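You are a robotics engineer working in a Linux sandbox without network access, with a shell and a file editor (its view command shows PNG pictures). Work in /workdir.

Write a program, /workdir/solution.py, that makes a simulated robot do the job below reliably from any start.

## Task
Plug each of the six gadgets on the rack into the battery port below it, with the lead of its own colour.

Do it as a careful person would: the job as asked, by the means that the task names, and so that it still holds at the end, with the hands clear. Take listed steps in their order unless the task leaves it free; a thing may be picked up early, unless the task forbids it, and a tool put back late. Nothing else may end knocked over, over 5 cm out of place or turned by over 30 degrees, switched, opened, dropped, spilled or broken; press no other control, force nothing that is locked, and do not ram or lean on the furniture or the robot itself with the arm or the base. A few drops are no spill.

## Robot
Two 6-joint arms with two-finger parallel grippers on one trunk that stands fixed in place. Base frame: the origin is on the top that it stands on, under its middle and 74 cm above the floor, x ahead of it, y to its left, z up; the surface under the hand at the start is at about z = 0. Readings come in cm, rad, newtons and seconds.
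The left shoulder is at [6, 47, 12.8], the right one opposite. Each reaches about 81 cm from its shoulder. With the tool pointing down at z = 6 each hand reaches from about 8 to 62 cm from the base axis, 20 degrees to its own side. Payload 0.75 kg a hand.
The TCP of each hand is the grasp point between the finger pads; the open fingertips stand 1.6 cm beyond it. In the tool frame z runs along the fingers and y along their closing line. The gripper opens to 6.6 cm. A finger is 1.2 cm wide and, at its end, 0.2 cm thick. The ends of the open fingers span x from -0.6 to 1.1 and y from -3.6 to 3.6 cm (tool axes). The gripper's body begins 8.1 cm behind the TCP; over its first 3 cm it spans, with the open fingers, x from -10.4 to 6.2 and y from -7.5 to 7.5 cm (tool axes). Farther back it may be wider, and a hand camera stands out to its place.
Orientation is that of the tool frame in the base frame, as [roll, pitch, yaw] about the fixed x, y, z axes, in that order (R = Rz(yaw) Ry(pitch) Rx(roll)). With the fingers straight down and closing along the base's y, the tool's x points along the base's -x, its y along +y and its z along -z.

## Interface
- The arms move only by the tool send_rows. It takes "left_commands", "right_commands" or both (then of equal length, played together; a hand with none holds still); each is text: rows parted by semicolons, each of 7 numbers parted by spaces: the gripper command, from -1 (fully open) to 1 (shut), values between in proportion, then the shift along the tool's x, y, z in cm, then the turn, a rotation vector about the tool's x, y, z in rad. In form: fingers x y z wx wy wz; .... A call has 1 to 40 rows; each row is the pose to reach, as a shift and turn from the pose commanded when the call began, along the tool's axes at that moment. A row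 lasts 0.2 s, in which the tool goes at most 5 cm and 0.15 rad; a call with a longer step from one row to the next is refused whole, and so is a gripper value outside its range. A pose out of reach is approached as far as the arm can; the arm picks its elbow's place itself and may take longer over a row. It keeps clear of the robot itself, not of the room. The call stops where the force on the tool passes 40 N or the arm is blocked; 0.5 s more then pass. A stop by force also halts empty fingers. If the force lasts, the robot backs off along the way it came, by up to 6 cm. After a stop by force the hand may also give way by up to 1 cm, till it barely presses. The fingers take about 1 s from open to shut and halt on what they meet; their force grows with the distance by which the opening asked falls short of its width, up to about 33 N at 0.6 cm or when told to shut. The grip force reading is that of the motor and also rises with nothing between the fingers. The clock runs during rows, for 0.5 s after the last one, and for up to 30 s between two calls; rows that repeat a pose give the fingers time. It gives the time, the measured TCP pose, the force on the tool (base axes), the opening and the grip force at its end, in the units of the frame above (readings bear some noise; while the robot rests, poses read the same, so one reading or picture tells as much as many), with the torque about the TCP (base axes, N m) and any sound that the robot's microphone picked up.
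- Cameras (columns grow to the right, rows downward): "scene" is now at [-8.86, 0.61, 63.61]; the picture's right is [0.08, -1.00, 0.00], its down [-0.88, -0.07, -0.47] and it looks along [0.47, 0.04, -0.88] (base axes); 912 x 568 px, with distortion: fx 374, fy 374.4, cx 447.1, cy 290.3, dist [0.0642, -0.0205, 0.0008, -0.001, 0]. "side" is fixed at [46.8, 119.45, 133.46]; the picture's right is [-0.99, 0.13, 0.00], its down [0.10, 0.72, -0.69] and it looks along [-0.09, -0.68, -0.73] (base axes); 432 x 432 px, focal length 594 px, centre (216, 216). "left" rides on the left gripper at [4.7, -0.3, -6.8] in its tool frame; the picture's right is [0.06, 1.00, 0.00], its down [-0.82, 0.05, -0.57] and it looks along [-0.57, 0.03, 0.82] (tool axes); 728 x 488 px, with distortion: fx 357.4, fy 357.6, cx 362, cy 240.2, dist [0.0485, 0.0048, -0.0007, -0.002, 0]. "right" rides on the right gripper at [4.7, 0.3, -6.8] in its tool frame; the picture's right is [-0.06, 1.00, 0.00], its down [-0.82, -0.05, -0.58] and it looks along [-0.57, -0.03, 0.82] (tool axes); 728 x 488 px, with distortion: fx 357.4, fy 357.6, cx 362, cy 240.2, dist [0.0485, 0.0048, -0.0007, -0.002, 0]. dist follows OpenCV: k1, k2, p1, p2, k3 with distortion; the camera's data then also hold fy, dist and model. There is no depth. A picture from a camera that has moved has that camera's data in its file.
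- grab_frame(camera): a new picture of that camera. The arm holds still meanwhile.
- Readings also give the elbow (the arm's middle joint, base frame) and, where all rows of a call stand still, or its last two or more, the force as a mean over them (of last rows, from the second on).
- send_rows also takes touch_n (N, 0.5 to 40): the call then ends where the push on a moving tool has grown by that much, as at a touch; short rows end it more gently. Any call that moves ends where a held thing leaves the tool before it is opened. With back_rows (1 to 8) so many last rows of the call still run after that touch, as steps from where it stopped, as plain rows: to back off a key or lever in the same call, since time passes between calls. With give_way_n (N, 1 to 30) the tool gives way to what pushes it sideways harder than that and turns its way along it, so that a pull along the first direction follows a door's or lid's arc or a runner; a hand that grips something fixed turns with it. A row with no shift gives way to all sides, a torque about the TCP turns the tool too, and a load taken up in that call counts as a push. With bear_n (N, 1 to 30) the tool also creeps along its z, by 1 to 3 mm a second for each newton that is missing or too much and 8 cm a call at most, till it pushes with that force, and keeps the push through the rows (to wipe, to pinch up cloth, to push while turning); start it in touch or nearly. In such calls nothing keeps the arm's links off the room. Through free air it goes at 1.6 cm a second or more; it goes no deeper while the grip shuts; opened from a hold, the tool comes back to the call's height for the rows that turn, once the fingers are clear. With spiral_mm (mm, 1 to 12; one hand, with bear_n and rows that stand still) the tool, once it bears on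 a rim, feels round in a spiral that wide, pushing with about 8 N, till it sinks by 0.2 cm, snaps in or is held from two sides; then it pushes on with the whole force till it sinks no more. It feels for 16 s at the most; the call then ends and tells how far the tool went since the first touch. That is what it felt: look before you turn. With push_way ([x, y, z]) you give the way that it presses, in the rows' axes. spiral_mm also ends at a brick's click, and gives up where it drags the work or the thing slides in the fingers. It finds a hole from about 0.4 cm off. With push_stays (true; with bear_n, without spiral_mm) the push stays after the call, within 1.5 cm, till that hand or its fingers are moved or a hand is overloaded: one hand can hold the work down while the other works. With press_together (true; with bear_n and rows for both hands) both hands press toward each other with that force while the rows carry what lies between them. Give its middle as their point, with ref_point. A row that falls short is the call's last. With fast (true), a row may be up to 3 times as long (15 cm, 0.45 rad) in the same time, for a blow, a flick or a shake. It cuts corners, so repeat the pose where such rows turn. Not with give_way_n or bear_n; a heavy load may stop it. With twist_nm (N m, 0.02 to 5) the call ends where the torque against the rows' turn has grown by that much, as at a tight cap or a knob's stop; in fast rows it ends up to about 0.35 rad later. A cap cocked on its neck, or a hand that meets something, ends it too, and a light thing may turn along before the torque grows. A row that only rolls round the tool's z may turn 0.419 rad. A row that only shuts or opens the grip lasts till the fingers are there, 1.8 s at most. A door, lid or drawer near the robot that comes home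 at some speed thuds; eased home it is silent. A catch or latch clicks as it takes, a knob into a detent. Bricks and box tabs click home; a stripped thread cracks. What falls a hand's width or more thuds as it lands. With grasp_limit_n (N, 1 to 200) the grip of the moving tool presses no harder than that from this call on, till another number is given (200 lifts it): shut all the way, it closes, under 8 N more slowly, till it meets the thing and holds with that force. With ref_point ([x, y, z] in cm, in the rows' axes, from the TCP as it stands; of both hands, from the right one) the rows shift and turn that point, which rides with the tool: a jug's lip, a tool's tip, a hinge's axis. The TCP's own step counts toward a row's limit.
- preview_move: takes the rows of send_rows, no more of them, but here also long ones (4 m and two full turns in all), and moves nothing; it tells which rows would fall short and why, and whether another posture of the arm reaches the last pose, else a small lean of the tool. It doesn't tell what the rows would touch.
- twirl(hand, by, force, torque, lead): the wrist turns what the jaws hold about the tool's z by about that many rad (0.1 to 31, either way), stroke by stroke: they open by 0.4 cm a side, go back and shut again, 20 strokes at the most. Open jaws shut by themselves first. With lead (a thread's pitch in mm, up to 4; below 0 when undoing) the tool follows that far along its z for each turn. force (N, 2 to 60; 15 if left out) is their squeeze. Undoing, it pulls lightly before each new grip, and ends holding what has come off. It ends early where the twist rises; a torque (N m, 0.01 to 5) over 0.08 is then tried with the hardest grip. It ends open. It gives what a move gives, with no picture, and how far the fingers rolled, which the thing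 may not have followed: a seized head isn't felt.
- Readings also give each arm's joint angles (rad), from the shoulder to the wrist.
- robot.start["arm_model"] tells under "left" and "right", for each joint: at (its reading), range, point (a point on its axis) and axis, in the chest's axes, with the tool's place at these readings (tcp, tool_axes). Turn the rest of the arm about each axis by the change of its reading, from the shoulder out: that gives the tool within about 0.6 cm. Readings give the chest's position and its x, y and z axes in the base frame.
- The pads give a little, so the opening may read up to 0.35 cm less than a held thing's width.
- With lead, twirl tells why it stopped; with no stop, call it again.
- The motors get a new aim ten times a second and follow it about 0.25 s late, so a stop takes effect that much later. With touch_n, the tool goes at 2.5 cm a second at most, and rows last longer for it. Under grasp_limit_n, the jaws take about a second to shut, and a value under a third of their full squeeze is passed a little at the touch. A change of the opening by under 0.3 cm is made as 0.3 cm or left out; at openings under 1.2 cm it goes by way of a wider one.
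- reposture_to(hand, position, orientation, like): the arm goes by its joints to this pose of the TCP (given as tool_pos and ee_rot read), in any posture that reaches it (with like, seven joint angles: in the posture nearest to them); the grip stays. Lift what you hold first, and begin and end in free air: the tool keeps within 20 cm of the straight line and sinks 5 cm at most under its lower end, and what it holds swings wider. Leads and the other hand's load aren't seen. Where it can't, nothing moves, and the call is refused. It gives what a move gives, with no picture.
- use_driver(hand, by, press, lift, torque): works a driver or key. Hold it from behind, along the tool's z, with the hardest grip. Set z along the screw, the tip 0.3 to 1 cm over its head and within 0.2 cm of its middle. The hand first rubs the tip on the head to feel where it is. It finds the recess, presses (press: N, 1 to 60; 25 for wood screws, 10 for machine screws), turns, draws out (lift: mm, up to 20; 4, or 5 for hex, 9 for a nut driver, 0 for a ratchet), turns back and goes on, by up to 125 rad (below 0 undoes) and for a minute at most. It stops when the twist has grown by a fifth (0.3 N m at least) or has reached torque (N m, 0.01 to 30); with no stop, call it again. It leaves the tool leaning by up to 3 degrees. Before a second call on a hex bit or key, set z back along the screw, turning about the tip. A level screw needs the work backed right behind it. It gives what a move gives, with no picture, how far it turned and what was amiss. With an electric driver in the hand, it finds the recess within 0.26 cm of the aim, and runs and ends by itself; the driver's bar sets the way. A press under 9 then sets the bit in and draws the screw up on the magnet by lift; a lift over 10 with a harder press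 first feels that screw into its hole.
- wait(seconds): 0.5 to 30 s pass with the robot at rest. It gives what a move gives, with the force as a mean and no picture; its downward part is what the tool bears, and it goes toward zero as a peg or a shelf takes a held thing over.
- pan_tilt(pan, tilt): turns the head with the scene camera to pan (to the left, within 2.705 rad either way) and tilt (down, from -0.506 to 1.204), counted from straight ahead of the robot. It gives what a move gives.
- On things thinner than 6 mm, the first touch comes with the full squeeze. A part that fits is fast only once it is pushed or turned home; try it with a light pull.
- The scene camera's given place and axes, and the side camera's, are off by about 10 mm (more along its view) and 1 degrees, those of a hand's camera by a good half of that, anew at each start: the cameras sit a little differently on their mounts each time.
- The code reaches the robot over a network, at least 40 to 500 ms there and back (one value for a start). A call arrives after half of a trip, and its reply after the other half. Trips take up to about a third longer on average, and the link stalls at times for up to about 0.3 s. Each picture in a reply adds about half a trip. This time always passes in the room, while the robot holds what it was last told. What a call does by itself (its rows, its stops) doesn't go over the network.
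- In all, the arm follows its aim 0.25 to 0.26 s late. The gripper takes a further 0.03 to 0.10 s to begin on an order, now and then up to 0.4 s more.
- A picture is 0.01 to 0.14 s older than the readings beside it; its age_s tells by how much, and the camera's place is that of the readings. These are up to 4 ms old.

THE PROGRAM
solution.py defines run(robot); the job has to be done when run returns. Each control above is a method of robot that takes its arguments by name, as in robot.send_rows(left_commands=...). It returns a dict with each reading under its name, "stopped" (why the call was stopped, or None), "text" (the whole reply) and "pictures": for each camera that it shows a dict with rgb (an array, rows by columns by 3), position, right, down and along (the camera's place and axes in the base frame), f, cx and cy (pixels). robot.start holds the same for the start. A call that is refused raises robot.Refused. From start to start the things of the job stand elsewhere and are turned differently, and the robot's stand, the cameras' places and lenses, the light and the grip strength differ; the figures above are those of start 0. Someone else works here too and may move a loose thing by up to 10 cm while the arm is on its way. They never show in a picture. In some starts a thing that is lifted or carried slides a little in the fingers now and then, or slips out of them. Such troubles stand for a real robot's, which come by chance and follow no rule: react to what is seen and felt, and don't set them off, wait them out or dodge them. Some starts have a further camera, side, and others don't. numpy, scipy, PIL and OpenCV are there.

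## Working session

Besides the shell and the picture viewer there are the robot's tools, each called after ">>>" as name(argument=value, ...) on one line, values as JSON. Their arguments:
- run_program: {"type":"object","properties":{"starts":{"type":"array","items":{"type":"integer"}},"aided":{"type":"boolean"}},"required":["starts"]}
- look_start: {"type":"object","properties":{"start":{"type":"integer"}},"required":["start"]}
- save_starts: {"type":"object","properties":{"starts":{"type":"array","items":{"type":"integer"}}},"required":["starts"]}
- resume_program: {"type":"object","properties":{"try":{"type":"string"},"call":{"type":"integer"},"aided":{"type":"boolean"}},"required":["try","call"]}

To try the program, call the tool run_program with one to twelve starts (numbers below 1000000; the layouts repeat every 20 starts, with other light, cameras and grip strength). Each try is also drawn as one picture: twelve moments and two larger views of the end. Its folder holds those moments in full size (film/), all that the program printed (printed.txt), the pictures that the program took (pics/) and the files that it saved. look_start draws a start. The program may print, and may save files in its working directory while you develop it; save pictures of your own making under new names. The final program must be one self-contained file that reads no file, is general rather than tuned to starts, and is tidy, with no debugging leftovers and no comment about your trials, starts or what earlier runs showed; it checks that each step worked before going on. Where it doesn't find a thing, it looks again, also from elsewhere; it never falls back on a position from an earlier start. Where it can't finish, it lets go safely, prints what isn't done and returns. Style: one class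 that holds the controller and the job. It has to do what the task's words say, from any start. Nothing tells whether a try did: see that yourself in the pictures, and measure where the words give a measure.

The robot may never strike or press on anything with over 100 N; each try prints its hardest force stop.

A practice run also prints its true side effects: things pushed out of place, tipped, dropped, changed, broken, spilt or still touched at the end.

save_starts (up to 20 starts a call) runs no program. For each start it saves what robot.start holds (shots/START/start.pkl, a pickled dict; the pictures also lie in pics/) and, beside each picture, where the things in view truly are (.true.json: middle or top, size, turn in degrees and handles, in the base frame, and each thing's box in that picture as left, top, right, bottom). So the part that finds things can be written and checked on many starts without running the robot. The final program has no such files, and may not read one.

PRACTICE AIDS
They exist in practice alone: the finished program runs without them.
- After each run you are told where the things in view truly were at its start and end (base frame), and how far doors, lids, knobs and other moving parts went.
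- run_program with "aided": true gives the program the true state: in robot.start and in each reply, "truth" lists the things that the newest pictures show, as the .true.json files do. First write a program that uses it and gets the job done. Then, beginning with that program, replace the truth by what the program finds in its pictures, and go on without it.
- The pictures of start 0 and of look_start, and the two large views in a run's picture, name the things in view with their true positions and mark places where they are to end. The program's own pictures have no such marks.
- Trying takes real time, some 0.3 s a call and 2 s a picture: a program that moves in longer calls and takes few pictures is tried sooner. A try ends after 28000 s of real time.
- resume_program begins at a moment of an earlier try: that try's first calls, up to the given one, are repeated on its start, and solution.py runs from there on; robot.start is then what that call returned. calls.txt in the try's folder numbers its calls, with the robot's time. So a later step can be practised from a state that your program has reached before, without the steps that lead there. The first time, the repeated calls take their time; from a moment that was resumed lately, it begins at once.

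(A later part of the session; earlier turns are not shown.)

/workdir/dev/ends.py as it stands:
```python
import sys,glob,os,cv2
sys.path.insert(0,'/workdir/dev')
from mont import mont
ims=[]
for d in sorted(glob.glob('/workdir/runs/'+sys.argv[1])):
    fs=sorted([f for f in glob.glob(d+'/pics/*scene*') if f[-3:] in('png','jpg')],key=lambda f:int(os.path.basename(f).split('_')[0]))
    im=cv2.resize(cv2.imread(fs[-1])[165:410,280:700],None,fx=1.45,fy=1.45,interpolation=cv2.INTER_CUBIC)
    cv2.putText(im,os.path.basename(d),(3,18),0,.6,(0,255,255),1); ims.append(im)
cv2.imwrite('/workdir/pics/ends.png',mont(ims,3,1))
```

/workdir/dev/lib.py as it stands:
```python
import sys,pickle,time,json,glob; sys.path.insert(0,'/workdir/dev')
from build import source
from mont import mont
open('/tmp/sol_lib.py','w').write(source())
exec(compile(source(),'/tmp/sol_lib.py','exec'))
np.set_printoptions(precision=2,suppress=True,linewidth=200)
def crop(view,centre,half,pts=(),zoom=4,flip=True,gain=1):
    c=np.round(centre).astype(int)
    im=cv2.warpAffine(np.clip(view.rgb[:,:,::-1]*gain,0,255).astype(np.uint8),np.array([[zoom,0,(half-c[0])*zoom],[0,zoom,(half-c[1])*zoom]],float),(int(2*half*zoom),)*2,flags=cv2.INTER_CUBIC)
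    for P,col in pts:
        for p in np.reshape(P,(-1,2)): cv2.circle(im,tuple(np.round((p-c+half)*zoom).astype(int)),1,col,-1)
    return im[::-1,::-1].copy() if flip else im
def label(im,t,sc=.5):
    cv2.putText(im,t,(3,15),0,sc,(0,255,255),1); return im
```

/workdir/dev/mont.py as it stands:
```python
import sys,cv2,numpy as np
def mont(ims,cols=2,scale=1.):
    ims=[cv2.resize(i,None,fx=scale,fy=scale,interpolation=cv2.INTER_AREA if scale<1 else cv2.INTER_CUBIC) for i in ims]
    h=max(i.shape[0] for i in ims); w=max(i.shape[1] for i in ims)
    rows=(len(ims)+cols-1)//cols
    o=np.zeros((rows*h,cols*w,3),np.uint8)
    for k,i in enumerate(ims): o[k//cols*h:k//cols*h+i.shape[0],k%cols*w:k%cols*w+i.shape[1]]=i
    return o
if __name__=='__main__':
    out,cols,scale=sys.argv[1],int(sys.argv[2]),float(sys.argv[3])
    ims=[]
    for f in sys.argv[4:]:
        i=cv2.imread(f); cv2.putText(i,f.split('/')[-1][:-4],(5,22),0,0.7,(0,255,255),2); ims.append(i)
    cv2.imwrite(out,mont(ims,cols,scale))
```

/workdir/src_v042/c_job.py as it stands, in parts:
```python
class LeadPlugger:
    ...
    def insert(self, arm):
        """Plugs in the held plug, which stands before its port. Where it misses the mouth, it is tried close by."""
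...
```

>>> run_program(starts=[4193,52817,734200,731647,780554,107642,908775,16448,500031,674601,760136,744078])

```text
start 4193: the program ran to its end; ended at 1058 s after 489 calls; force stops 0; side effects: none; picture: runs/042_start4193/film.png
truly, at the start (base frame, cm): orange lead middle [35.1, 21.4, 0.9]; orange wide plug middle [48.3, 25.4, 1.2], turned -78.0 degrees; orange round plug middle [41.5, 21.0, 1.2], turned -78.0 degrees; red lead middle [34.0, -42.4, 0.9]; red wide plug middle [47.7, -40.8, 1.2], turned -88.0 degrees; red narrow plug middle [40.1, -43.9, 1.2], turned -88.0 degrees; blue lead middle [32.5, 33.3, 0.9]; blue wide plug middle [45.7, 37.3, 1.2], turned -78.0 degrees; blue narrow plug middle [38.7, 32.9, 1.2], turned -78.0 degrees; white lead middle [34.3, -48.4, 0.9]; white wide plug middle [47.9, -46.9, 1.2], turned -88.0 degrees; white narrow plug middle [40.3, -50.0, 1.2], turned -88.0 degrees; green lead middle [33.8, 27.4, 0.9]; green wide plug middle [47.0, 31.3, 1.2], turned -78.0 degrees; green narrow plug middle [40.0, 27.0, 1.2], turned -78.0 degrees; yellow lead middle [33.8, -36.3, 0.9]
truly, at the end (base frame, cm): orange lead middle [28.1, 6.8, 4.2]; orange wide plug middle [34.5, 10.0, 3.0], turned -89.0 degrees; orange round plug middle [38.4, 10.0, 8.8], turned -88.0 degrees; red lead middle [28.1, 0.6, 3.6]; red wide plug middle [34.7, 3.6, 3.0], turned -90.0 degrees; red narrow plug middle [38.4, 3.6, 7.9], turned -86.0 degrees; blue lead middle [28.5, -7.1, 3.5]; blue wide plug middle [34.9, -3.9, 3.0], turned -93.0 degrees; blue narrow plug middle [38.6, -4.1, 7.9], turned -85.0 degrees; white lead middle [28.7, -14.4, 4.0]; white wide plug middle [35.1, -11.3, 3.0], turned -92.0 degrees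; white narrow plug middle [38.8, -11.4, 8.1], turned -86.0 degrees; green lead middle [29.1, -22.0, 3.2]; green wide plug middle [35.3, -18.5, 3.0], turned -92.0 degrees; green narrow plug middle [39.0, -18.8, 7.9], turned -81.0 degrees; yellow lead middle [29.1, -29.2, 4.1]
All six gadgets are plugged in.

start 52817: the program ran to its end; ended at 889 s after 473 calls; force stops 0; side effects: none; picture: runs/042_start52817/film.png
truly, at the start (base frame, cm): orange lead middle [33.6, 23.1, 0.9]; orange wide plug middle [47.4, 23.0, 1.2], turned -95.0 degrees; orange round plug middle [39.6, 20.8, 1.2], turned -95.0 degrees; red lead middle [34.0, -41.0, 0.9]; red wide plug middle [47.7, -39.6, 1.2], turned -89.0 degrees; red narrow plug middle [40.0, -42.6, 1.2], turned -89.0 degrees; blue lead middle [34.7, 35.3, 0.9]; blue wide plug middle [48.4, 35.1, 1.2], turned -95.0 degrees; blue narrow plug middle [40.5, 33.0, 1.2], turned -95.0 degrees; white lead middle [34.1, -47.1, 0.9]; white wide plug middle [47.8, -45.7, 1.2], turned -89.0 degrees; white narrow plug middle [40.1, -48.7, 1.2], turned -89.0 degrees; green lead middle [34.2, 29.2, 0.9]; green wide plug middle [47.9, 29.1, 1.2], turned -95.0 degrees; green narrow plug middle [40.0, 26.9, 1.2], turned -95.0 degrees; yellow lead middle [33.8, -35.0, 0.9]
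truly, at the end (base frame, cm): orange lead middle [27.4, 7.5, 4.2]; orange wide plug middle [33.8, 10.8, 3.0], turned -88.0 degrees; orange round plug middle [37.7, 11.0, 8.8], turned -86.0 degrees; red lead middle [27.8, 0.7, 3.5]; red wide plug middle [34.2, 4.4, 3.0], turned -88.0 degrees; red narrow plug middle [37.8, 4.3, 7.8], turned -77.0 degrees; blue lead middle [28.2, -6.4, 3.8]; blue wide plug middle [34.6, -3.2, 3.0], turned -88.0 degrees; blue narrow plug middle [38.3, -3.1, 7.9], turned -85.0 degrees; white lead middle [28.7, -13.7, 4.1]; white wide plug middle [35.0, -10.3, 3.0], turned -91.0 degrees; white narrow plug middle [38.8, -10.4, 8.1], turned -85.0 degrees; green lead middle [29.1, -21.0, 3.6]; green wide plug middle [35.5, -17.7, 3.0], turned -88.0 degrees; green narrow plug middle [39.1, -17.7, 7.9], turned -85.0 degrees; yellow lead middle [29.4, -28.1, 4.2]
All six gadgets are plugged in.

start 734200: the program ran to its end; ended at 779 s after 446 calls; force stops 0; side effects: none; picture: runs/042_start734200/film.png
truly, at the start (base frame, cm): orange lead middle [32.2, 26.7, 0.9]; orange wide plug middle [45.9, 27.8, 1.2], turned -90.0 degrees; orange round plug middle [38.4, 25.0, 1.2], turned -90.0 degrees; red lead middle [34.2, -36.7, 0.9]; red wide plug middle [47.9, -35.6, 1.2], turned -90.0 degrees; red narrow plug middle [40.2, -38.4, 1.2], turned -90.0 degrees; blue lead middle [32.2, 38.9, 0.9]; blue wide plug middle [46.0, 40.0, 1.2], turned -90.0 degrees; blue narrow plug middle [38.2, 37.2, 1.2], turned -90.0 degrees; white lead middle [34.2, -42.7, 0.9]; white wide plug middle [47.9, -41.7, 1.2], turned -90.0 degrees; white narrow plug middle [40.2, -44.5, 1.2], turned -90.0 degrees; green lead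 middle [32.2, 32.9, 0.9]; green wide plug middle [46.0, 33.9, 1.2], turned -90.0 degrees; green narrow plug middle [38.2, 31.1, 1.2], turned -90.0 degrees; yellow lead middle [34.2, -30.6, 0.9]
truly, at the end (base frame, cm): orange lead middle [27.8, 15.3, 4.4]; orange wide plug middle [34.5, 18.0, 3.0], turned -93.0 degrees; orange round plug middle [38.4, 17.9, 8.9], turned -92.0 degrees; red lead middle [27.5, 9.0, 3.7]; red wide plug middle [34.3, 11.6, 3.0], turned -93.0 degrees; red narrow plug middle [38.0, 11.4, 7.9], turned -90.0 degrees; blue lead middle [27.5, 1.2, 3.7]; blue wide plug middle [34.1, 4.0, 3.0], turned -93.0 degrees; blue narrow plug middle [37.8, 3.8, 7.9], turned -90.0 degrees; white lead middle [27.1, -6.0, 4.0]; white wide plug middle [33.8, -3.3, 3.0], turned -93.0 degrees; white narrow plug middle [37.5, -3.6, 8.1], turned -89.0 degrees; green lead middle [27.1, -13.3, 3.6]; green wide plug middle [33.6, -10.5, 3.0], turned -96.0 degrees; green narrow plug middle [37.3, -10.9, 7.9], turned -89.0 degrees; yellow lead middle [26.8, -20.7, 4.2]
All six gadgets are plugged in.

start 731647: the program ran to its end; ended at 824 s after 467 calls; force stops 0; side effects: none; picture: runs/042_start731647/film.png
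truly, at the start (base frame, cm): orange lead middle [31.0, 26.8, 0.9]; orange wide plug middle [44.8, 27.5, 1.2], turned -92.0 degrees; orange round plug middle [37.1, 24.9, 1.2], turned -92.0 degrees; red lead middle [34.9, -37.2, 0.9]; red wide plug middle [48.6, -35.7, 1.2], turned -89.0 degrees; red narrow plug middle [40.9, -38.7, 1.2], turned -88.0 degrees; blue lead middle [31.4, 39.1, 0.9]; blue wide plug middle [45.2, 39.6, 1.2], turned -92.0 degrees; blue narrow plug middle [37.4, 37.1, 1.2], turned -92.0 degrees; white lead middle [35.1, -43.2, 0.9]; white wide plug middle [48.8, -41.8, 1.2], turned -89.0 degrees; white narrow plug middle [41.1, -44.8, 1.2], turned -88.0 degrees; green lead middle [31.2, 33.0, 0.9]; green wide plug middle [45.0, 33.5, 1.2], turned -92.0 degrees; green narrow plug middle [37.1, 31.0, 1.2], turned -92.0 degrees; yellow lead middle [34.7, -31.1, 0.9]
truly, at the end (base frame, cm): orange lead middle [28.8, 13.9, 4.3]; orange wide plug middle [35.6, 16.5, 3.0], turned -95.0 degrees; orange round plug middle [39.4, 16.2, 8.8], turned -93.0 degrees; red lead middle [28.3, 7.7, 3.8]; red wide plug middle [35.2, 10.1, 3.0], turned -95.0 degrees; red narrow plug middle [38.8, 9.9, 7.9], turned -93.0 degrees; blue lead middle [28.1, -0.3, 3.6]; blue wide plug middle [34.6, 2.5, 3.0], turned -96.0 degrees; blue narrow plug middle [38.3, 2.2, 7.9], turned -91.0 degrees; white lead middle [27.5, -7.2, 4.0]; white wide plug middle [34.1, -4.7, 3.0], turned -98.0 degrees; white narrow plug middle [37.9, -5.2, 8.1], turned -91.0 degrees; green lead middle [27.1, -14.8, 3.5]; green wide plug middle [33.8, -12.1, 3.0], turned -95.0 degrees; green narrow plug middle [37.4, -12.6, 7.9], turned -89.0 degrees; yellow lead middle [26.6, -21.8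, 4.1]
All six gadgets are plugged in.

start 780554: the program ran to its end; ended at 918 s after 491 calls; force stops 0; side effects: none; picture: runs/042_start780554/film.png
truly, at the start (base frame, cm): orange lead middle [34.3, 27.4, 0.9]; orange wide plug middle [48.0, 28.6, 1.2], turned -90.0 degrees; orange round plug middle [40.5, 25.7, 1.2], turned -89.0 degrees; red lead middle [35.5, -35.9, 0.9]; red wide plug middle [49.2, -35.7, 1.2], turned -94.0 degrees; red narrow plug middle [41.3, -38.0, 1.2], turned -94.0 degrees; blue lead middle [34.2, 39.6, 0.9]; blue wide plug middle [47.9, 40.8, 1.2], turned -90.0 degrees; blue narrow plug middle [40.2, 37.9, 1.2], turned -89.0 degrees; white lead middle [35.1, -41.9, 0.9]; white wide plug middle [48.8, -41.8, 1.2], turned -94.0 degrees; white narrow plug middle [40.9, -44.1, 1.2], turned -94.0 degrees; green lead middle [34.2, 33.6, 0.9]; green wide plug middle [48.0, 34.7, 1.2], turned -90.0 degrees; green narrow plug middle [40.3, 31.8, 1.2], turned -89.0 degrees; yellow lead middle [35.9, -29.8, 0.9]
truly, at the end (base frame, cm): orange lead middle [25.4, 13.3, 4.3]; orange wide plug middle [31.8, 16.6, 3.0], turned -89.0 degrees; orange round plug middle [35.7, 16.7, 8.8], turned -87.0 degrees; red lead middle [25.5, 7.1, 3.6]; red wide plug middle [32.1, 10.2, 3.0], turned -90.0 degrees; red narrow plug middle [35.8, 10.2, 7.9], turned -84.0 degrees; blue lead middle [26.0, -0.6, 3.7]; blue wide plug middle [32.5, 2.6, 3.0], turned -89.0 degrees; blue narrow plug middle [36.2, 2.6, 7.9], turned -84.0 degrees; white lead middle [26.3, -7.9, 4.1]; white wide plug middle [32.8, -4.7, 3.0], turned -89.0 degrees; white narrow plug middle [36.5, -4.7, 8.1], turned -86.0 degrees; green lead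 middle [26.7, -15.2, 3.6]; green wide plug middle [33.1, -11.9, 3.0], turned -91.0 degrees; green narrow plug middle [36.8, -12.2, 7.9], turned -82.0 degrees; yellow lead middle [27.1, -22.5, 4.1]
white wide plug: it has slid in the fingers
All six gadgets are plugged in.

start 107642: the program ran to its end; ended at 882 s after 453 calls; force stops 0; side effects: none; picture: runs/042_start107642/film.png
truly, at the start (base frame, cm): orange lead middle [33.8, 17.7, 0.9]; orange wide plug middle [47.4, 19.7, 1.2], turned -86.0 degrees; orange round plug middle [40.1, 16.4, 1.2], turned -86.0 degrees; red lead middle [31.2, -46.0, 0.9]; red wide plug middle [45.0, -45.8, 1.2], turned -94.0 degrees; red narrow plug middle [37.1, -48.1, 1.2], turned -94.0 degrees; blue lead middle [33.0, 29.9, 0.9]; blue wide plug middle [46.6, 31.8, 1.2], turned -86.0 degrees; blue narrow plug middle [39.1, 28.5, 1.2], turned -86.0 degrees; white lead middle [30.8, -52.0, 0.9]; white wide plug middle [44.6, -51.9, 1.2], turned -94.0 degrees; white narrow plug middle [36.7, -54.2, 1.2], turned -94.0 degrees; green lead middle [33.4, 23.8, 0.9]; green wide plug middle [47.0, 25.8, 1.2], turned -86.0 degrees; green narrow plug middle [39.5, 22.5, 1.2], turned -86.0 degrees; yellow lead middle [31.7, -39.9, 0.9]
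truly, at the end (base frame, cm): orange lead middle [26.3, 2.8, 4.1]; orange wide plug middle [32.6, 6.0, 3.0], turned -88.0 degrees; orange round plug middle [36.5, 6.3, 8.8], turned -86.0 degrees; red lead middle [26.7, -3.6, 3.7]; red wide plug middle [33.1, -0.4, 3.0], turned -87.0 degrees; red narrow plug middle [36.8, -0.2, 7.9], turned -86.0 degrees; blue lead middle [27.2, -11.2, 3.6]; blue wide plug middle [33.6, -8.0, 3.0], turned -88.0 degrees; blue narrow plug middle [37.3, -8.0, 7.9], turned -83.0 degrees; white lead middle [27.8, -18.8, 3.9]; white wide plug middle [34.1, -15.3, 3.0], turned -88.0 degrees; white narrow plug middle [37.8, -15.3, 8.1], turned -83.0 degrees; green lead middle [28.8, -26.4, 3.0]; green wide plug middle [34.6, -22.6, 3.0], turned -88.0 degrees; green narrow plug middle [38.3, -22.6, 7.9], turned -83.0 degrees; yellow lead middle [28.8, -33.4, 4.2]
All six gadgets are plugged in.

start 908775: the program ran to its end; ended at 907 s after 463 calls; force stops 0; side effects: none; picture: runs/042_start908775/film.png
truly, at the start (base frame, cm): orange lead middle [26.9, 18.5, 0.9]; orange wide plug middle [40.6, 19.4, 1.2], turned -91.0 degrees; orange round plug middle [33.0, 16.7, 1.2], turned -91.0 degrees; red lead middle [26.0, -47.1, 0.9]; red wide plug middle [39.7, -46.5, 1.2], turned -92.0 degrees; red narrow plug middle [31.9, -49.0, 1.2], turned -92.0 degrees; blue lead middle [27.0, 30.7, 0.9]; blue wide plug middle [40.8, 31.6, 1.2], turned -91.0 degrees; blue narrow plug middle [33.0, 28.9, 1.2], turned -91.0 degrees; white lead middle [25.7, -53.1, 0.9]; white wide plug middle [39.5, -52.6, 1.2], turned -92.0 degrees; white narrow plug middle [31.7, -55.1, 1.2], turned -92.0 degrees; green lead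 middle [27.0, 24.7, 0.9]; green wide plug middle [40.7, 25.5, 1.2], turned -91.0 degrees; green narrow plug middle [32.9, 22.8, 1.2], turned -91.0 degrees; yellow lead middle [26.2, -41.0, 0.9]
truly, at the end (base frame, cm): orange lead middle [23.3, 5.4, 4.3]; orange wide plug middle [30.1, 7.7, 3.0], turned -97.0 degrees; orange round plug middle [33.9, 7.2, 8.9], turned -95.0 degrees; red lead middle [22.4, -0.6, 3.8]; red wide plug middle [29.4, 1.4, 3.0], turned -98.0 degrees; red narrow plug middle [33.1, 1.0, 7.9], turned -94.0 degrees; blue lead middle [22.1, -8.5, 3.0]; blue wide plug middle [28.6, -6.2, 3.0], turned -97.0 degrees; blue narrow plug middle [32.2, -6.7, 7.9], turned -94.0 degrees; white lead middle [21.0, -15.7, 4.1]; white wide plug middle [27.8, -13.4, 3.0], turned -98.0 degrees; white narrow plug middle [31.5, -14.0, 8.1], turned -94.0 degrees; green lead middle [20.7, -23.2, 3.0]; green wide plug middle [27.0, -20.7, 3.0], turned -98.0 degrees; green narrow plug middle [30.7, -21.3, 7.9], turned -94.0 degrees; yellow lead middle [19.4, -30.0, 4.1]
All six gadgets are plugged in.

start 16448: the program ran to its end; ended at 829 s after 440 calls; force stops 0; side effects: none; picture: runs/042_start16448/film.png
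truly, at the start (base frame, cm): orange lead middle [33.6, 28.3, 0.9]; orange wide plug middle [47.3, 29.8, 1.2], turned -88.0 degrees; orange round plug middle [39.8, 26.8, 1.2], turned -88.0 degrees; red lead middle [33.4, -36.8, 0.9]; red wide plug middle [47.0, -34.4, 1.2], turned -85.0 degrees; red narrow plug middle [39.6, -37.9, 1.2], turned -85.0 degrees; blue lead middle [33.2, 40.6, 0.9]; blue wide plug middle [47.0, 42.0, 1.2], turned -88.0 degrees; blue narrow plug middle [39.3, 39.0, 1.2], turned -88.0 degrees; white lead middle [34.0, -42.8, 0.9]; white wide plug middle [47.6, -40.5, 1.2], turned -85.0 degrees; white narrow plug middle [40.1, -44.0, 1.2], turned -85.0 degrees; green lead middle [33.4, 34.5, 0.9]; green wide plug middle [47.1, 35.9, 1.2], turned -88.0 degrees; green narrow plug middle [39.5, 32.9, 1.2], turned -88.0 degrees; yellow lead middle [32.8, -30.7, 0.9]
truly, at the end (base frame, cm): orange lead middle [24.9, 13.0, 4.3]; orange wide plug middle [31.5, 16.1, 3.0], turned -88.0 degrees; orange round plug middle [35.2, 16.4, 8.8], turned -88.0 degrees; red lead middle [25.2, 6.7, 3.6]; red wide plug middle [31.7, 9.8, 3.0], turned -90.0 degrees; red narrow plug middle [35.4, 9.8, 7.9], turned -85.0 degrees; blue lead middle [25.7, -1.1, 3.7]; blue wide plug middle [32.1, 2.2, 3.0], turned -89.0 degrees; blue narrow plug middle [35.8, 2.2, 7.9], turned -85.0 degrees; white lead middle [26.0, -8.6, 4.0]; white wide plug middle [32.4, -5.1, 3.0], turned -89.0 degrees; white narrow plug middle [36.1, -5.2, 8.1], turned -84.0 degrees; green lead middle [26.3, -15.5, 3.6]; green wide plug middle [32.7, -12.4, 3.0], turned -91.0 degrees; green narrow plug middle [36.4, -12.4, 7.9], turned -85.0 degrees; yellow lead middle [26.7, -23.1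, 4.1]
All six gadgets are plugged in.

start 500031: the program ran to its end; ended at 922 s after 470 calls; force stops 0; side effects: none; picture: runs/042_start500031/film.png
truly, at the start (base frame, cm): orange lead middle [26.1, 24.1, 0.9]; orange wide plug middle [39.9, 24.0, 1.2], turned -95.0 degrees; orange round plug middle [32.1, 21.9, 1.2], turned -95.0 degrees; red lead middle [29.8, -41.0, 0.9]; red wide plug middle [43.5, -39.7, 1.2], turned -89.0 degrees; red narrow plug middle [35.8, -42.7, 1.2], turned -89.0 degrees; blue lead middle [27.1, 36.3, 0.9]; blue wide plug middle [40.9, 36.2, 1.2], turned -95.0 degrees; blue narrow plug middle [33.0, 34.0, 1.2], turned -95.0 degrees; white lead middle [29.9, -47.1, 0.9]; white wide plug middle [43.6, -45.8, 1.2], turned -89.0 degrees; white narrow plug middle [35.9, -48.8, 1.2], turned -89.0 degrees; green lead middle [26.6, 30.3, 0.9]; green wide plug middle [40.4, 30.1, 1.2], turned -95.0 degrees; green narrow plug middle [32.5, 28.0, 1.2], turned -95.0 degrees; yellow lead middle [29.7, -35.0, 0.9]
truly, at the end (base frame, cm): orange lead middle [18.5, 10.4, 4.4]; orange wide plug middle [25.3, 12.9, 3.0], turned -96.0 degrees; orange round plug middle [29.1, 12.5, 8.9], turned -94.0 degrees; red lead middle [18.0, 4.0, 3.8]; red wide plug middle [24.8, 6.5, 3.0], turned -95.0 degrees; red narrow plug middle [28.4, 6.1, 7.9], turned -93.0 degrees; blue lead middle [17.8, -3.8, 3.2]; blue wide plug middle [24.3, -1.1, 3.0], turned -96.0 degrees; blue narrow plug middle [27.9, -1.6, 7.9], turned -91.0 degrees; white lead middle [17.4, -11.4, 3.7]; white wide plug middle [23.8, -8.4, 3.0], turned -95.0 degrees; white narrow plug middle [27.5, -8.8, 8.1], turned -92.0 degrees; green lead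 middle [16.8, -18.4, 3.0]; green wide plug middle [23.2, -15.7, 3.0], turned -95.0 degrees; green narrow plug middle [26.9, -16.2, 7.9], turned -91.0 degrees; yellow lead middle [16.0, -25.6, 4.2]
red wide plug: stopped in row 11 (right hand): the held thing left the tool; the commanded pose is now the measured one
All six gadgets are plugged in.

start 674601: the program ran to its end; ended at 885 s after 436 calls; force stops 0; side effects: none; picture: runs/042_start674601/film.png
truly, at the start (base frame, cm): orange lead middle [25.0, 34.4, 0.9]; orange wide plug middle [38.7, 33.4, 1.2], turned -99.0 degrees; orange round plug middle [30.8, 31.8, 1.2], turned -99.0 degrees; red lead middle [25.8, -32.0, 0.9]; red wide plug middle [39.5, -30.3, 1.2], turned -87.0 degrees; red narrow plug middle [31.9, -33.4, 1.2], turned -87.0 degrees; blue lead middle [26.8, 46.5, 0.9]; blue wide plug middle [40.6, 45.5, 1.2], turned -99.0 degrees; blue narrow plug middle [32.5, 43.9, 1.2], turned -99.0 degrees; white lead middle [26.1, -38.0, 0.9]; white wide plug middle [39.8, -36.4, 1.2], turned -87.0 degrees; white narrow plug middle [32.2, -39.5, 1.2], turned -87.0 degrees; green lead middle [25.9, 40.5, 0.9]; green wide plug middle [39.6, 39.4, 1.2], turned -99.0 degrees; green narrow plug middle [31.6, 37.8, 1.2], turned -99.0 degrees; yellow lead middle [25.5, -25.9, 0.9]
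truly, at the end (base frame, cm): orange lead middle [23.4, 18.3, 4.3]; orange wide plug middle [29.9, 21.3, 3.0], turned -91.0 degrees; orange round plug middle [33.8, 21.3, 8.8], turned -90.0 degrees; red lead middle [23.2, 12.1, 3.7]; red wide plug middle [29.9, 14.9, 3.0], turned -93.0 degrees; red narrow plug middle [33.6, 14.8, 7.9], turned -87.0 degrees; blue lead middle [23.3, 4.5, 3.8]; blue wide plug middle [29.9, 7.3, 3.0], turned -93.0 degrees; blue narrow plug middle [33.6, 7.1, 7.9], turned -88.0 degrees; white lead middle [23.4, -3.0, 4.1]; white wide plug middle [29.9, -0.1, 3.0], turned -91.0 degrees; white narrow plug middle [33.6, -0.2, 8.1], turned -88.0 degrees; green lead middle [23.5, -10.5, 3.5]; green wide plug middle [29.9, -7.3, 3.0], turned -92.0 degrees; green narrow plug middle [33.6, -7.6, 7.9], turned -86.0 degrees; yellow lead middle [23.4, -17.7, 4.2]
All six gadgets are plugged in.

start 760136: the program ran to its end; ended at 1055 s after 478 calls; force stops 0; side effects: none; picture: runs/042_start760136/film.png
truly, at the start (base frame, cm): orange lead middle [35.8, 28.0, 0.9]; orange wide plug middle [49.3, 30.8, 1.2], turned -83.0 degrees; orange round plug middle [42.1, 27.1, 1.2], turned -83.0 degrees; red lead middle [34.5, -36.8, 0.9]; red wide plug middle [48.2, -35.3, 1.2], turned -89.0 degrees; red narrow plug middle [40.6, -38.3, 1.2], turned -88.0 degrees; blue lead middle [34.2, 40.1, 0.9]; blue wide plug middle [47.7, 42.9, 1.2], turned -83.0 degrees; blue narrow plug middle [40.4, 39.1, 1.2], turned -83.0 degrees; white lead middle [34.7, -42.8, 0.9]; white wide plug middle [48.4, -41.4, 1.2], turned -89.0 degrees; white narrow plug middle [40.7, -44.4, 1.2], turned -88.0 degrees; green lead middle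 [35.0, 34.1, 0.9]; green wide plug middle [48.5, 36.9, 1.2], turned -83.0 degrees; green narrow plug middle [41.2, 33.1, 1.2], turned -83.0 degrees; yellow lead middle [34.4, -30.7, 0.9]
truly, at the end (base frame, cm): orange lead middle [27.9, 13.6, 4.2]; orange wide plug middle [34.4, 16.7, 3.0], turned -90.0 degrees; orange round plug middle [38.2, 16.6, 8.8], turned -88.0 degrees; red lead middle [27.9, 7.4, 3.7]; red wide plug middle [34.5, 10.3, 3.0], turned -91.0 degrees; red narrow plug middle [38.3, 10.3, 7.9], turned -86.0 degrees; blue lead middle [28.3, -0.6, 3.6]; blue wide plug middle [34.7, 2.7, 3.0], turned -91.0 degrees; blue narrow plug middle [38.4, 2.6, 7.9], turned -85.0 degrees; white lead middle [28.4, -7.8, 4.0]; white wide plug middle [34.9, -4.6, 3.0], turned -90.0 degrees; white narrow plug middle [38.6, -4.8, 8.1], turned -86.0 degrees; green lead middle [28.7, -15.1, 3.5]; green wide plug middle [35.1, -11.9, 3.0], turned -90.0 degrees; green narrow plug middle [38.8, -12.1, 7.9], turned -85.0 degrees; yellow lead middle [28.9, -22.5, 4.2]
white wide plug: it has slid in the fingers
All six gadgets are plugged in.

start 744078: the program ran to its end; ended at 956 s after 462 calls; force stops 0; side effects: none; picture: runs/042_start744078/film.png
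truly, at the start (base frame, cm): orange lead middle [34.2, 27.8, 0.9]; orange wide plug middle [48.0, 28.0, 1.2], turned -94.0 degrees; orange round plug middle [40.2, 25.7, 1.2], turned -94.0 degrees; red lead middle [32.4, -36.5, 0.9]; red wide plug middle [46.0, -34.5, 1.2], turned -86.0 degrees; red narrow plug middle [38.5, -37.8, 1.2], turned -86.0 degrees; blue lead middle [34.9, 40.0, 0.9]; blue wide plug middle [48.7, 40.2, 1.2], turned -94.0 degrees; blue narrow plug middle [40.8, 37.9, 1.2], turned -94.0 degrees; white lead middle [32.8, -42.5, 0.9]; white wide plug middle [46.4, -40.5, 1.2], turned -86.0 degrees; white narrow plug middle [38.9, -43.9, 1.2], turned -86.0 degrees; green lead middle [34.6, 34.0, 0.9]; green wide plug middle [48.3, 34.1, 1.2], turned -94.0 degrees; green narrow plug middle [40.5, 31.8, 1.2], turned -94.0 degrees; yellow lead middle [32.0, -30.4, 0.9]
truly, at the end (base frame, cm): orange lead middle [28.0, 12.6, 4.2]; orange wide plug middle [34.6, 15.6, 3.0], turned -90.0 degrees; orange round plug middle [38.4, 15.7, 8.8], turned -90.0 degrees; red lead middle [27.9, 6.6, 3.6]; red wide plug middle [34.6, 9.3, 3.0], turned -93.0 degrees; red narrow plug middle [38.3, 9.3, 7.9], turned -87.0 degrees; blue lead middle [28.1, -1.3, 3.7]; blue wide plug middle [34.6, 1.6, 3.0], turned -91.0 degrees; blue narrow plug middle [38.4, 1.6, 7.9], turned -88.0 degrees; white lead middle [28.2, -8.8, 4.0]; white wide plug middle [34.7, -5.7, 3.0], turned -91.0 degrees; white narrow plug middle [38.4, -5.8, 8.1], turned -86.0 degrees; green lead middle [28.3, -15.9, 3.6]; green wide plug middle [34.7, -12.9, 3.0], turned -93.0 degrees; green narrow plug middle [38.4, -13.1, 7.9], turned -86.0 degrees; yellow lead middle [28.4, -23.4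, 4.2]
All six gadgets are plugged in.
```

```bash
cd /workdir && python3 dev/ends.py '042*'; cat dev/clean.py | head -50
```

```text
from lib import *
import os
def load(f):
    d=json.load(open(f[:-4]+'.json')); d['rgb']=cv2.imread(f)[:,:,::-1]; return d
class Stub:
    Refused=KeyError
    def __init__(s): s.q=[]
    def pan_tilt(s,**k): pass
    def wait(s,**k): return None
    def grab_frame(s,camera): return {'pictures':{camera:s.q[0]}}
def job(first):
    J=LeadPlugger.__new__(LeadPlugger); J.robot=Stub(); J.arms=[]; J.note=lambda r:None
    J.robot.q=[first]; J.find_rack(); return J
def over(J,pic):
    J.robot.q=[pic]; return J.overview()
def scenes(d): return sorted(glob.glob(d+'/pics/*_scene.png'),key=lambda f:int(os.path.basename(f).split('_')[0]))[1:]
def replay(d):
    """job with calibrated arms from the pictures of a clean run (needs shots/START)"""
    n=d.split('start')[-1]; st=pickle.load(open(f'/workdir/shots/{n}/start.pkl','rb'))
    r=Stub(); r.start=st; J=LeadPlugger(r); J.note=lambda r:None
    for a in J.arms: a.mount=a.given_mount=inv(a.read)@make_view(st['pictures'][a.name]).given
    fs=scenes(d); r.q=[load(fs[0])]; J.find_rack(); end=int(os.path.basename(fs[1]).split('_')[0])
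    for a in J.arms:
        todo=[f for f in sorted(glob.glob(d+f'/pics/*_{a.name}.png'))[1:] if int(os.path.basename(f).split('_')[0])<end]
        J.move=lambda arm,*g,**k: at(J,arm,todo.pop(0))
        J.survey(a)
    return J
def at(J,arm,f):
    p=load(f); J.robot.q=[p]; arm.read=make_view(p).given@inv(arm.given_mount)
    keep=arm.offsets; arm.offsets=np.zeros(6); q=J.joints(arm,inv(arm.rack)@arm.read); arm.offsets=keep
    arm.q=inverse(arm.chain,arm.read,arm.q) if q is None else q
def hand(J,f):
    arm=J.arms['right' in f]; at(J,arm,f); return arm,J.look(arm)
```

View /workdir/pics/ends.png

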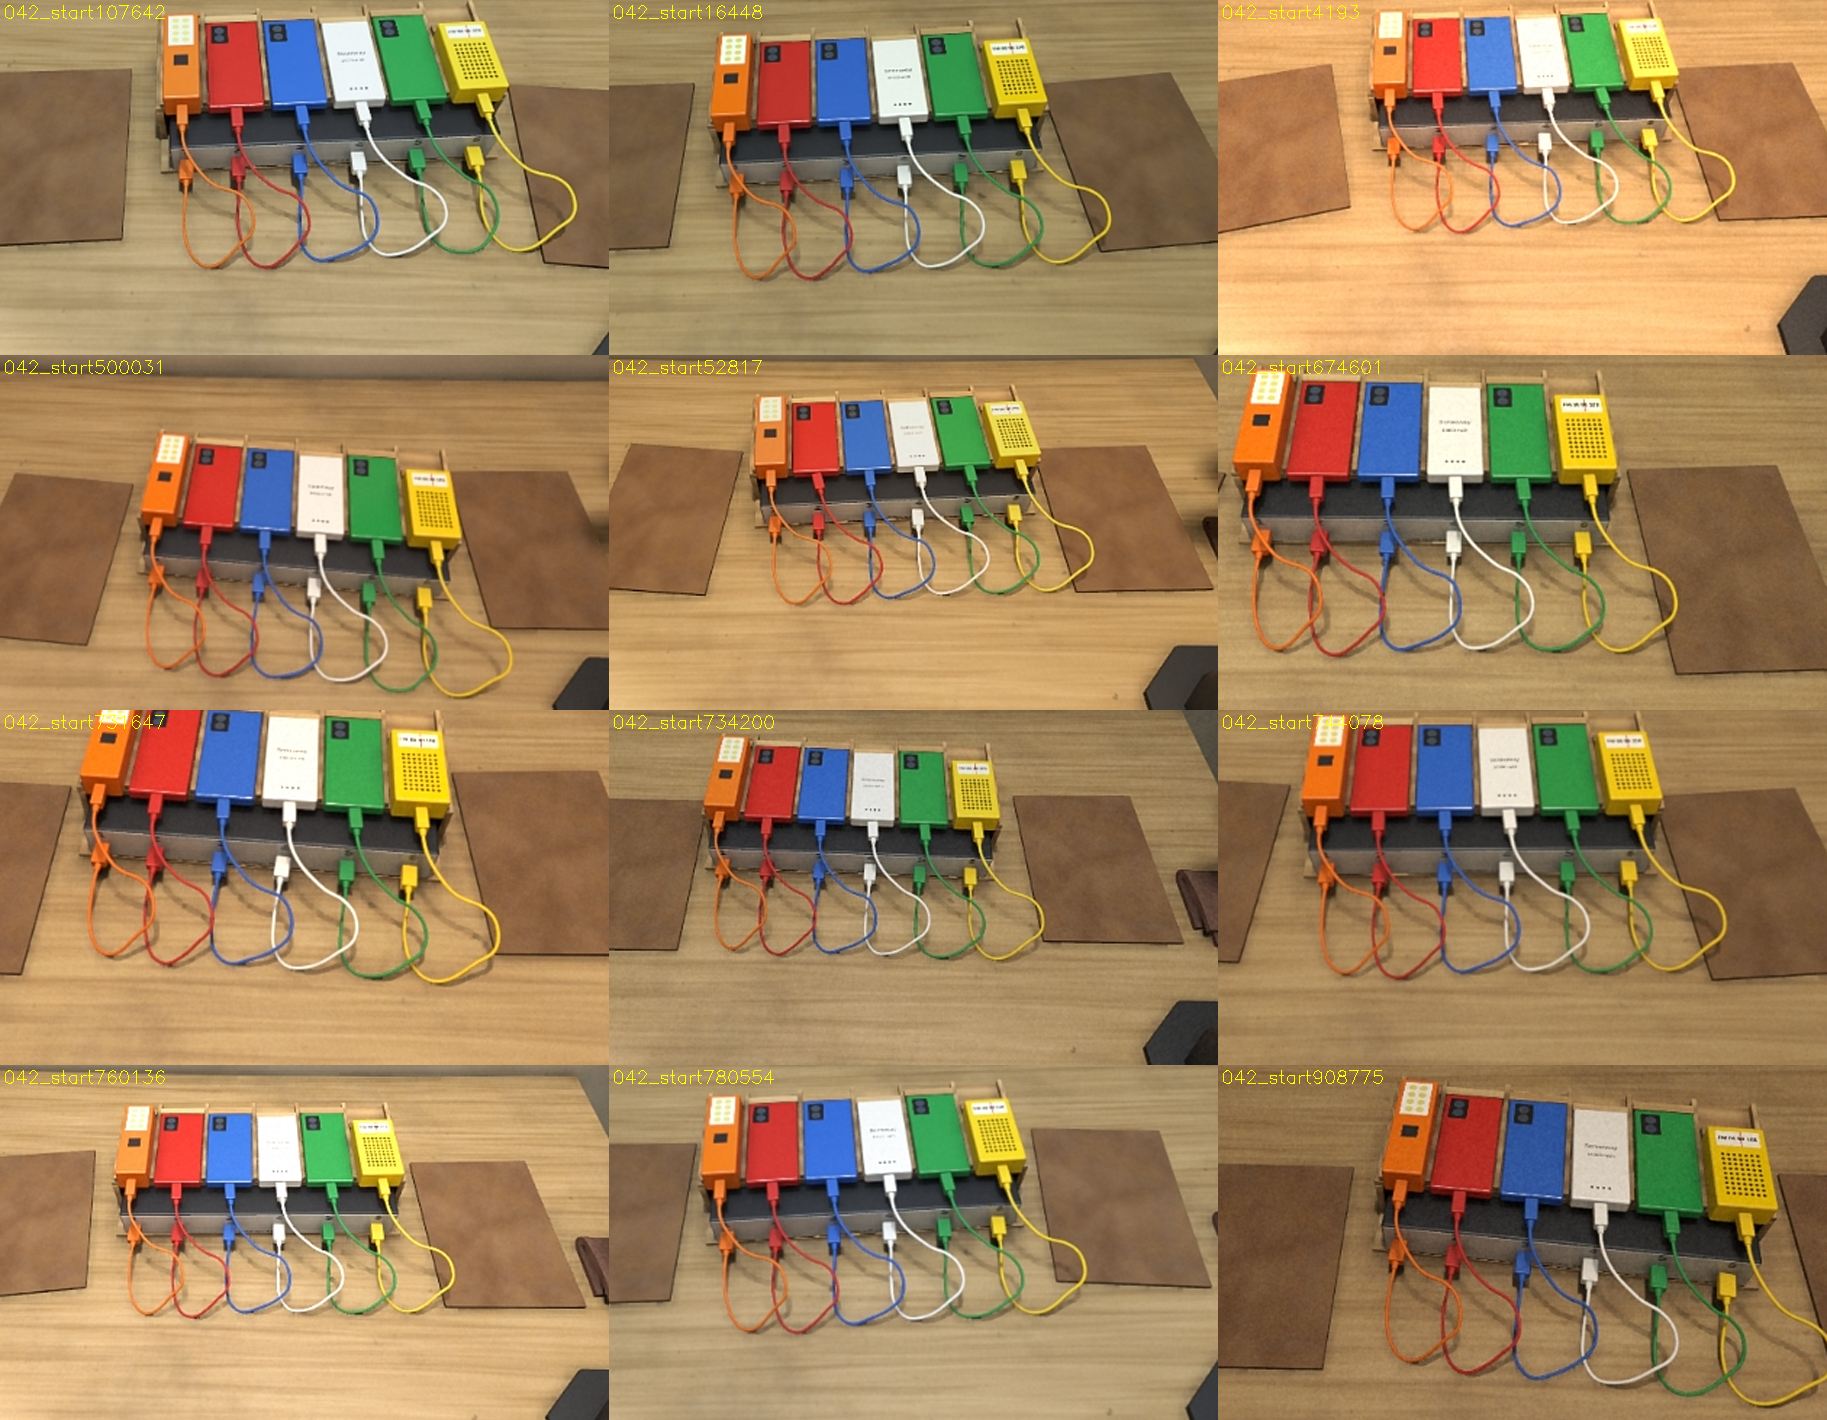

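```bash
cd /workdir && cat > dev/strip.py <<'EOF'
import sys,glob,os,cv2
sys.path.insert(0,'/workdir/dev')
from mont import mont
ims=[]
for a in sys.argv[3:]:
    r,lo,hi=a.split(':')
    fs=sorted(glob.glob(f'/workdir/runs/{r.replace("_","_start")}/pics/*.png'),key=lambda f:int(os.path.basename(f).split('_')[0]))
    for f in fs:
        n=int(os.path.basename(f).split('_')[0])
        if int(lo)<=n<=int(hi):
            im=cv2.imread(f); im=cv2.resize(im[120:520,160:757],(728,488)) if 'scene' in f else im[::-1,::-1].copy()
            cv2.putText(im,r[4:]+' '+os.path.basename(f)[:-4],(3,30),0,1.1,(0,255,255),2); ims.append(im)
cv2.imwrite('/workdir/pics/h.png',mont(ims,int(sys.argv[1]),float(sys.argv[2])))
EOF
python3 dev/strip.py 7 0.36 042_780554:225:285 042_760136:250:310
```

```text
(no output)
```

View /workdir/pics/h.png

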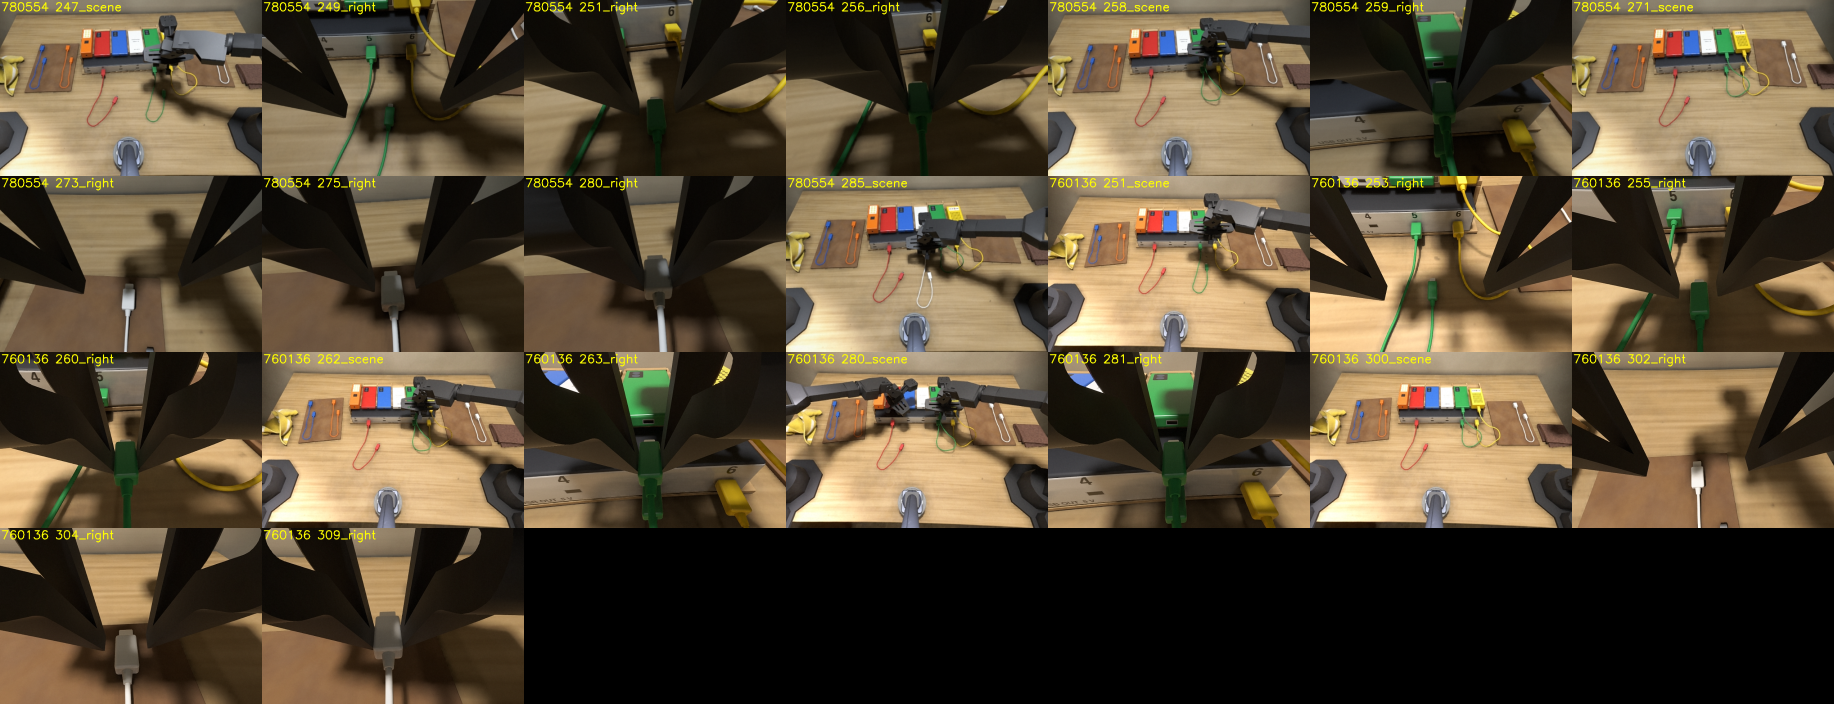

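```bash
cd /workdir && python3 dev/strip.py 5 0.5 042_780554:280:330 042_760136:309:345
```

```text
(no output)
```

View /workdir/pics/h.png

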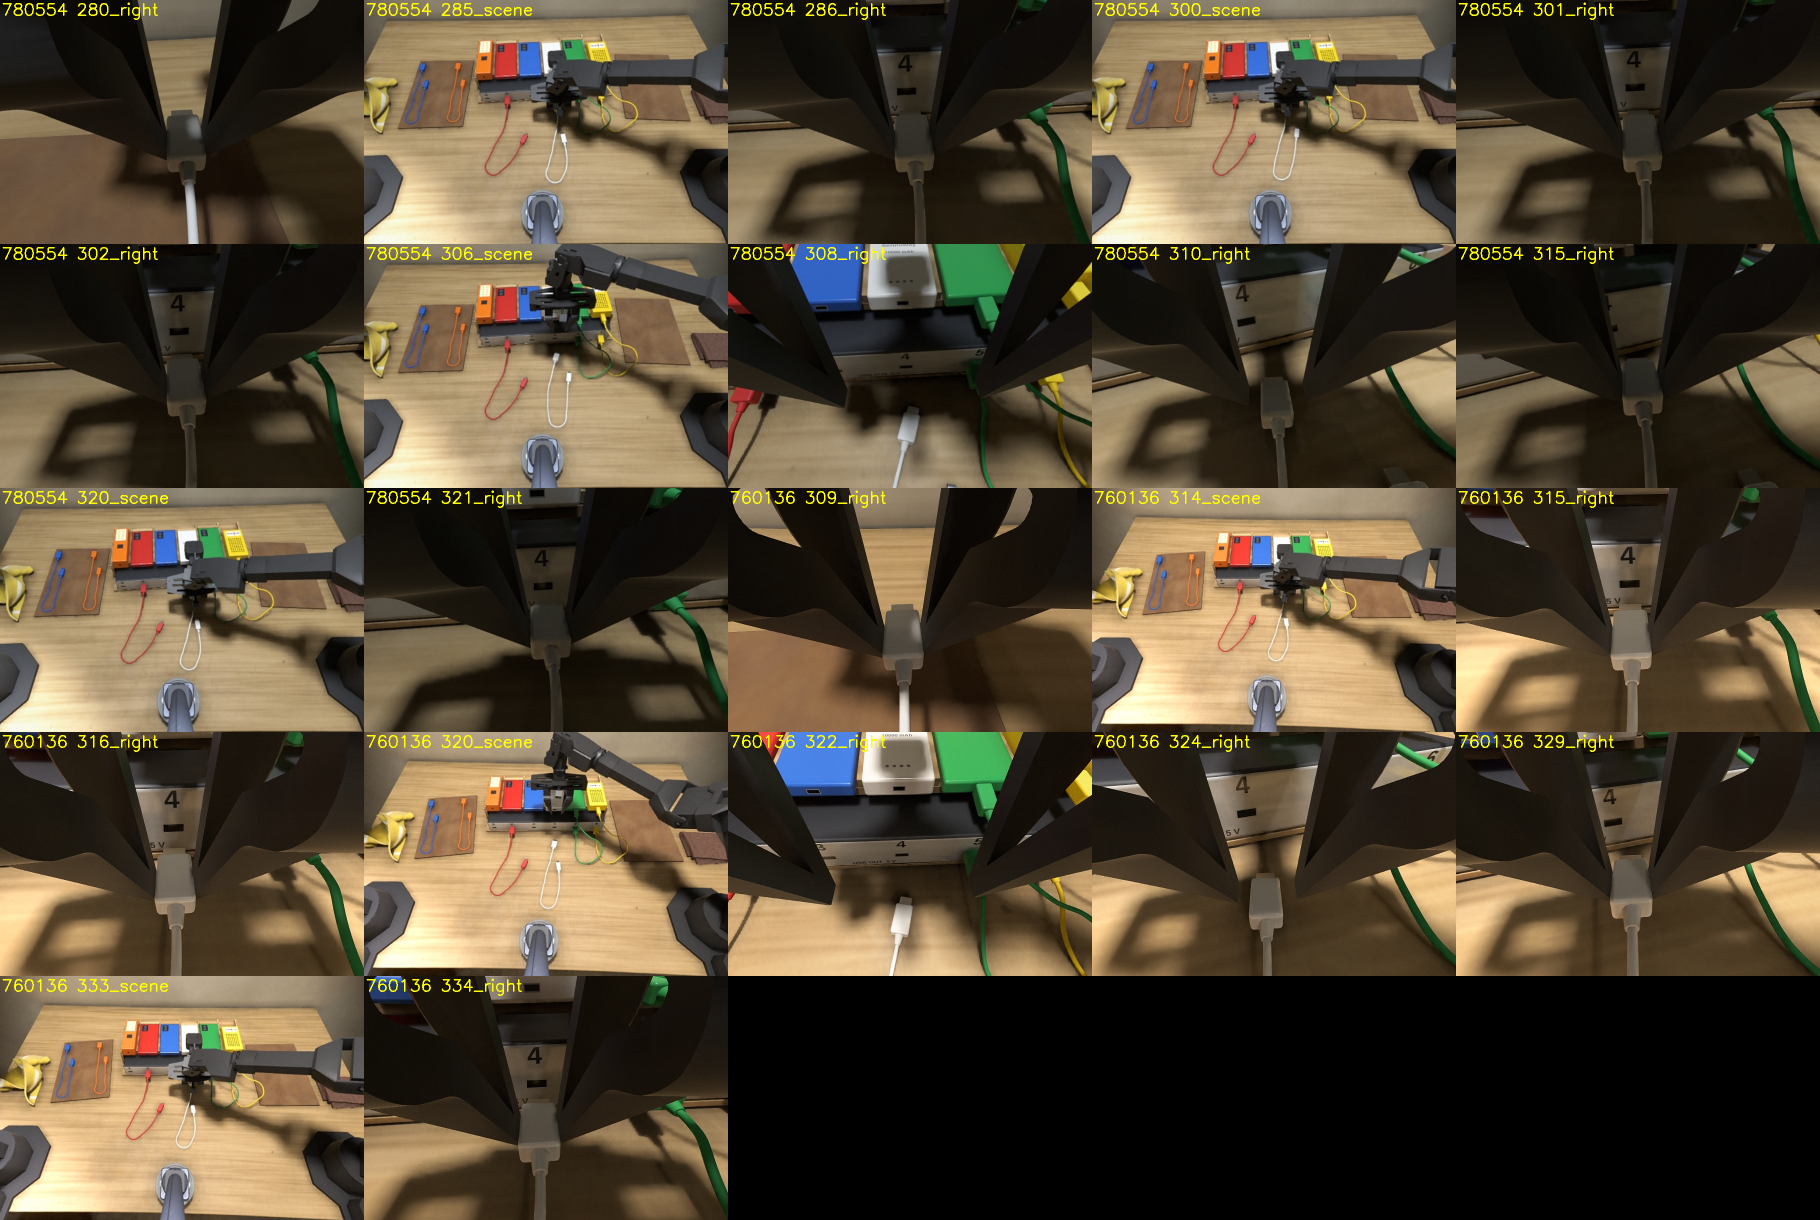

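>>> save_starts(starts=[4193,52817,734200,731647,780554,107642,908775,16448,500031,674601,760136,744078])

```text
shots/4193: start.pkl, pics/000_scene.true.json, pics/000_right.true.json, pics/000_left.true.json, pics/000_side.true.json
shots/52817: start.pkl, pics/000_scene.true.json, pics/000_right.true.json, pics/000_left.true.json, pics/000_side.true.json
shots/734200: start.pkl, pics/000_scene.true.json, pics/000_right.true.json, pics/000_left.true.json, pics/000_side.true.json
shots/731647: start.pkl, pics/000_scene.true.json, pics/000_right.true.json, pics/000_left.true.json, pics/000_side.true.json
shots/780554: start.pkl, pics/000_scene.true.json, pics/000_right.true.json, pics/000_left.true.json, pics/000_side.true.json
shots/107642: start.pkl, pics/000_scene.true.json, pics/000_right.true.json, pics/000_left.true.json, pics/000_side.true.json
shots/908775: start.pkl, pics/000_scene.true.json, pics/000_right.true.json, pics/000_left.true.json, pics/000_side.true.json
shots/16448: start.pkl, pics/000_scene.true.json, pics/000_right.true.json, pics/000_left.true.json, pics/000_side.true.json
shots/500031: start.pkl, pics/000_scene.true.json, pics/000_right.true.json, pics/000_left.true.json, pics/000_side.true.json
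shots/674601: start.pkl, pics/000_scene.true.json, pics/000_right.true.json, pics/000_left.true.json, pics/000_side.true.json
shots/760136: start.pkl, pics/000_scene.true.json, pics/000_right.true.json, pics/000_left.true.json, pics/000_side.true.json
shots/744078: start.pkl, pics/000_scene.true.json, pics/000_right.true.json, pics/000_left.true.json, pics/000_side.true.json
```

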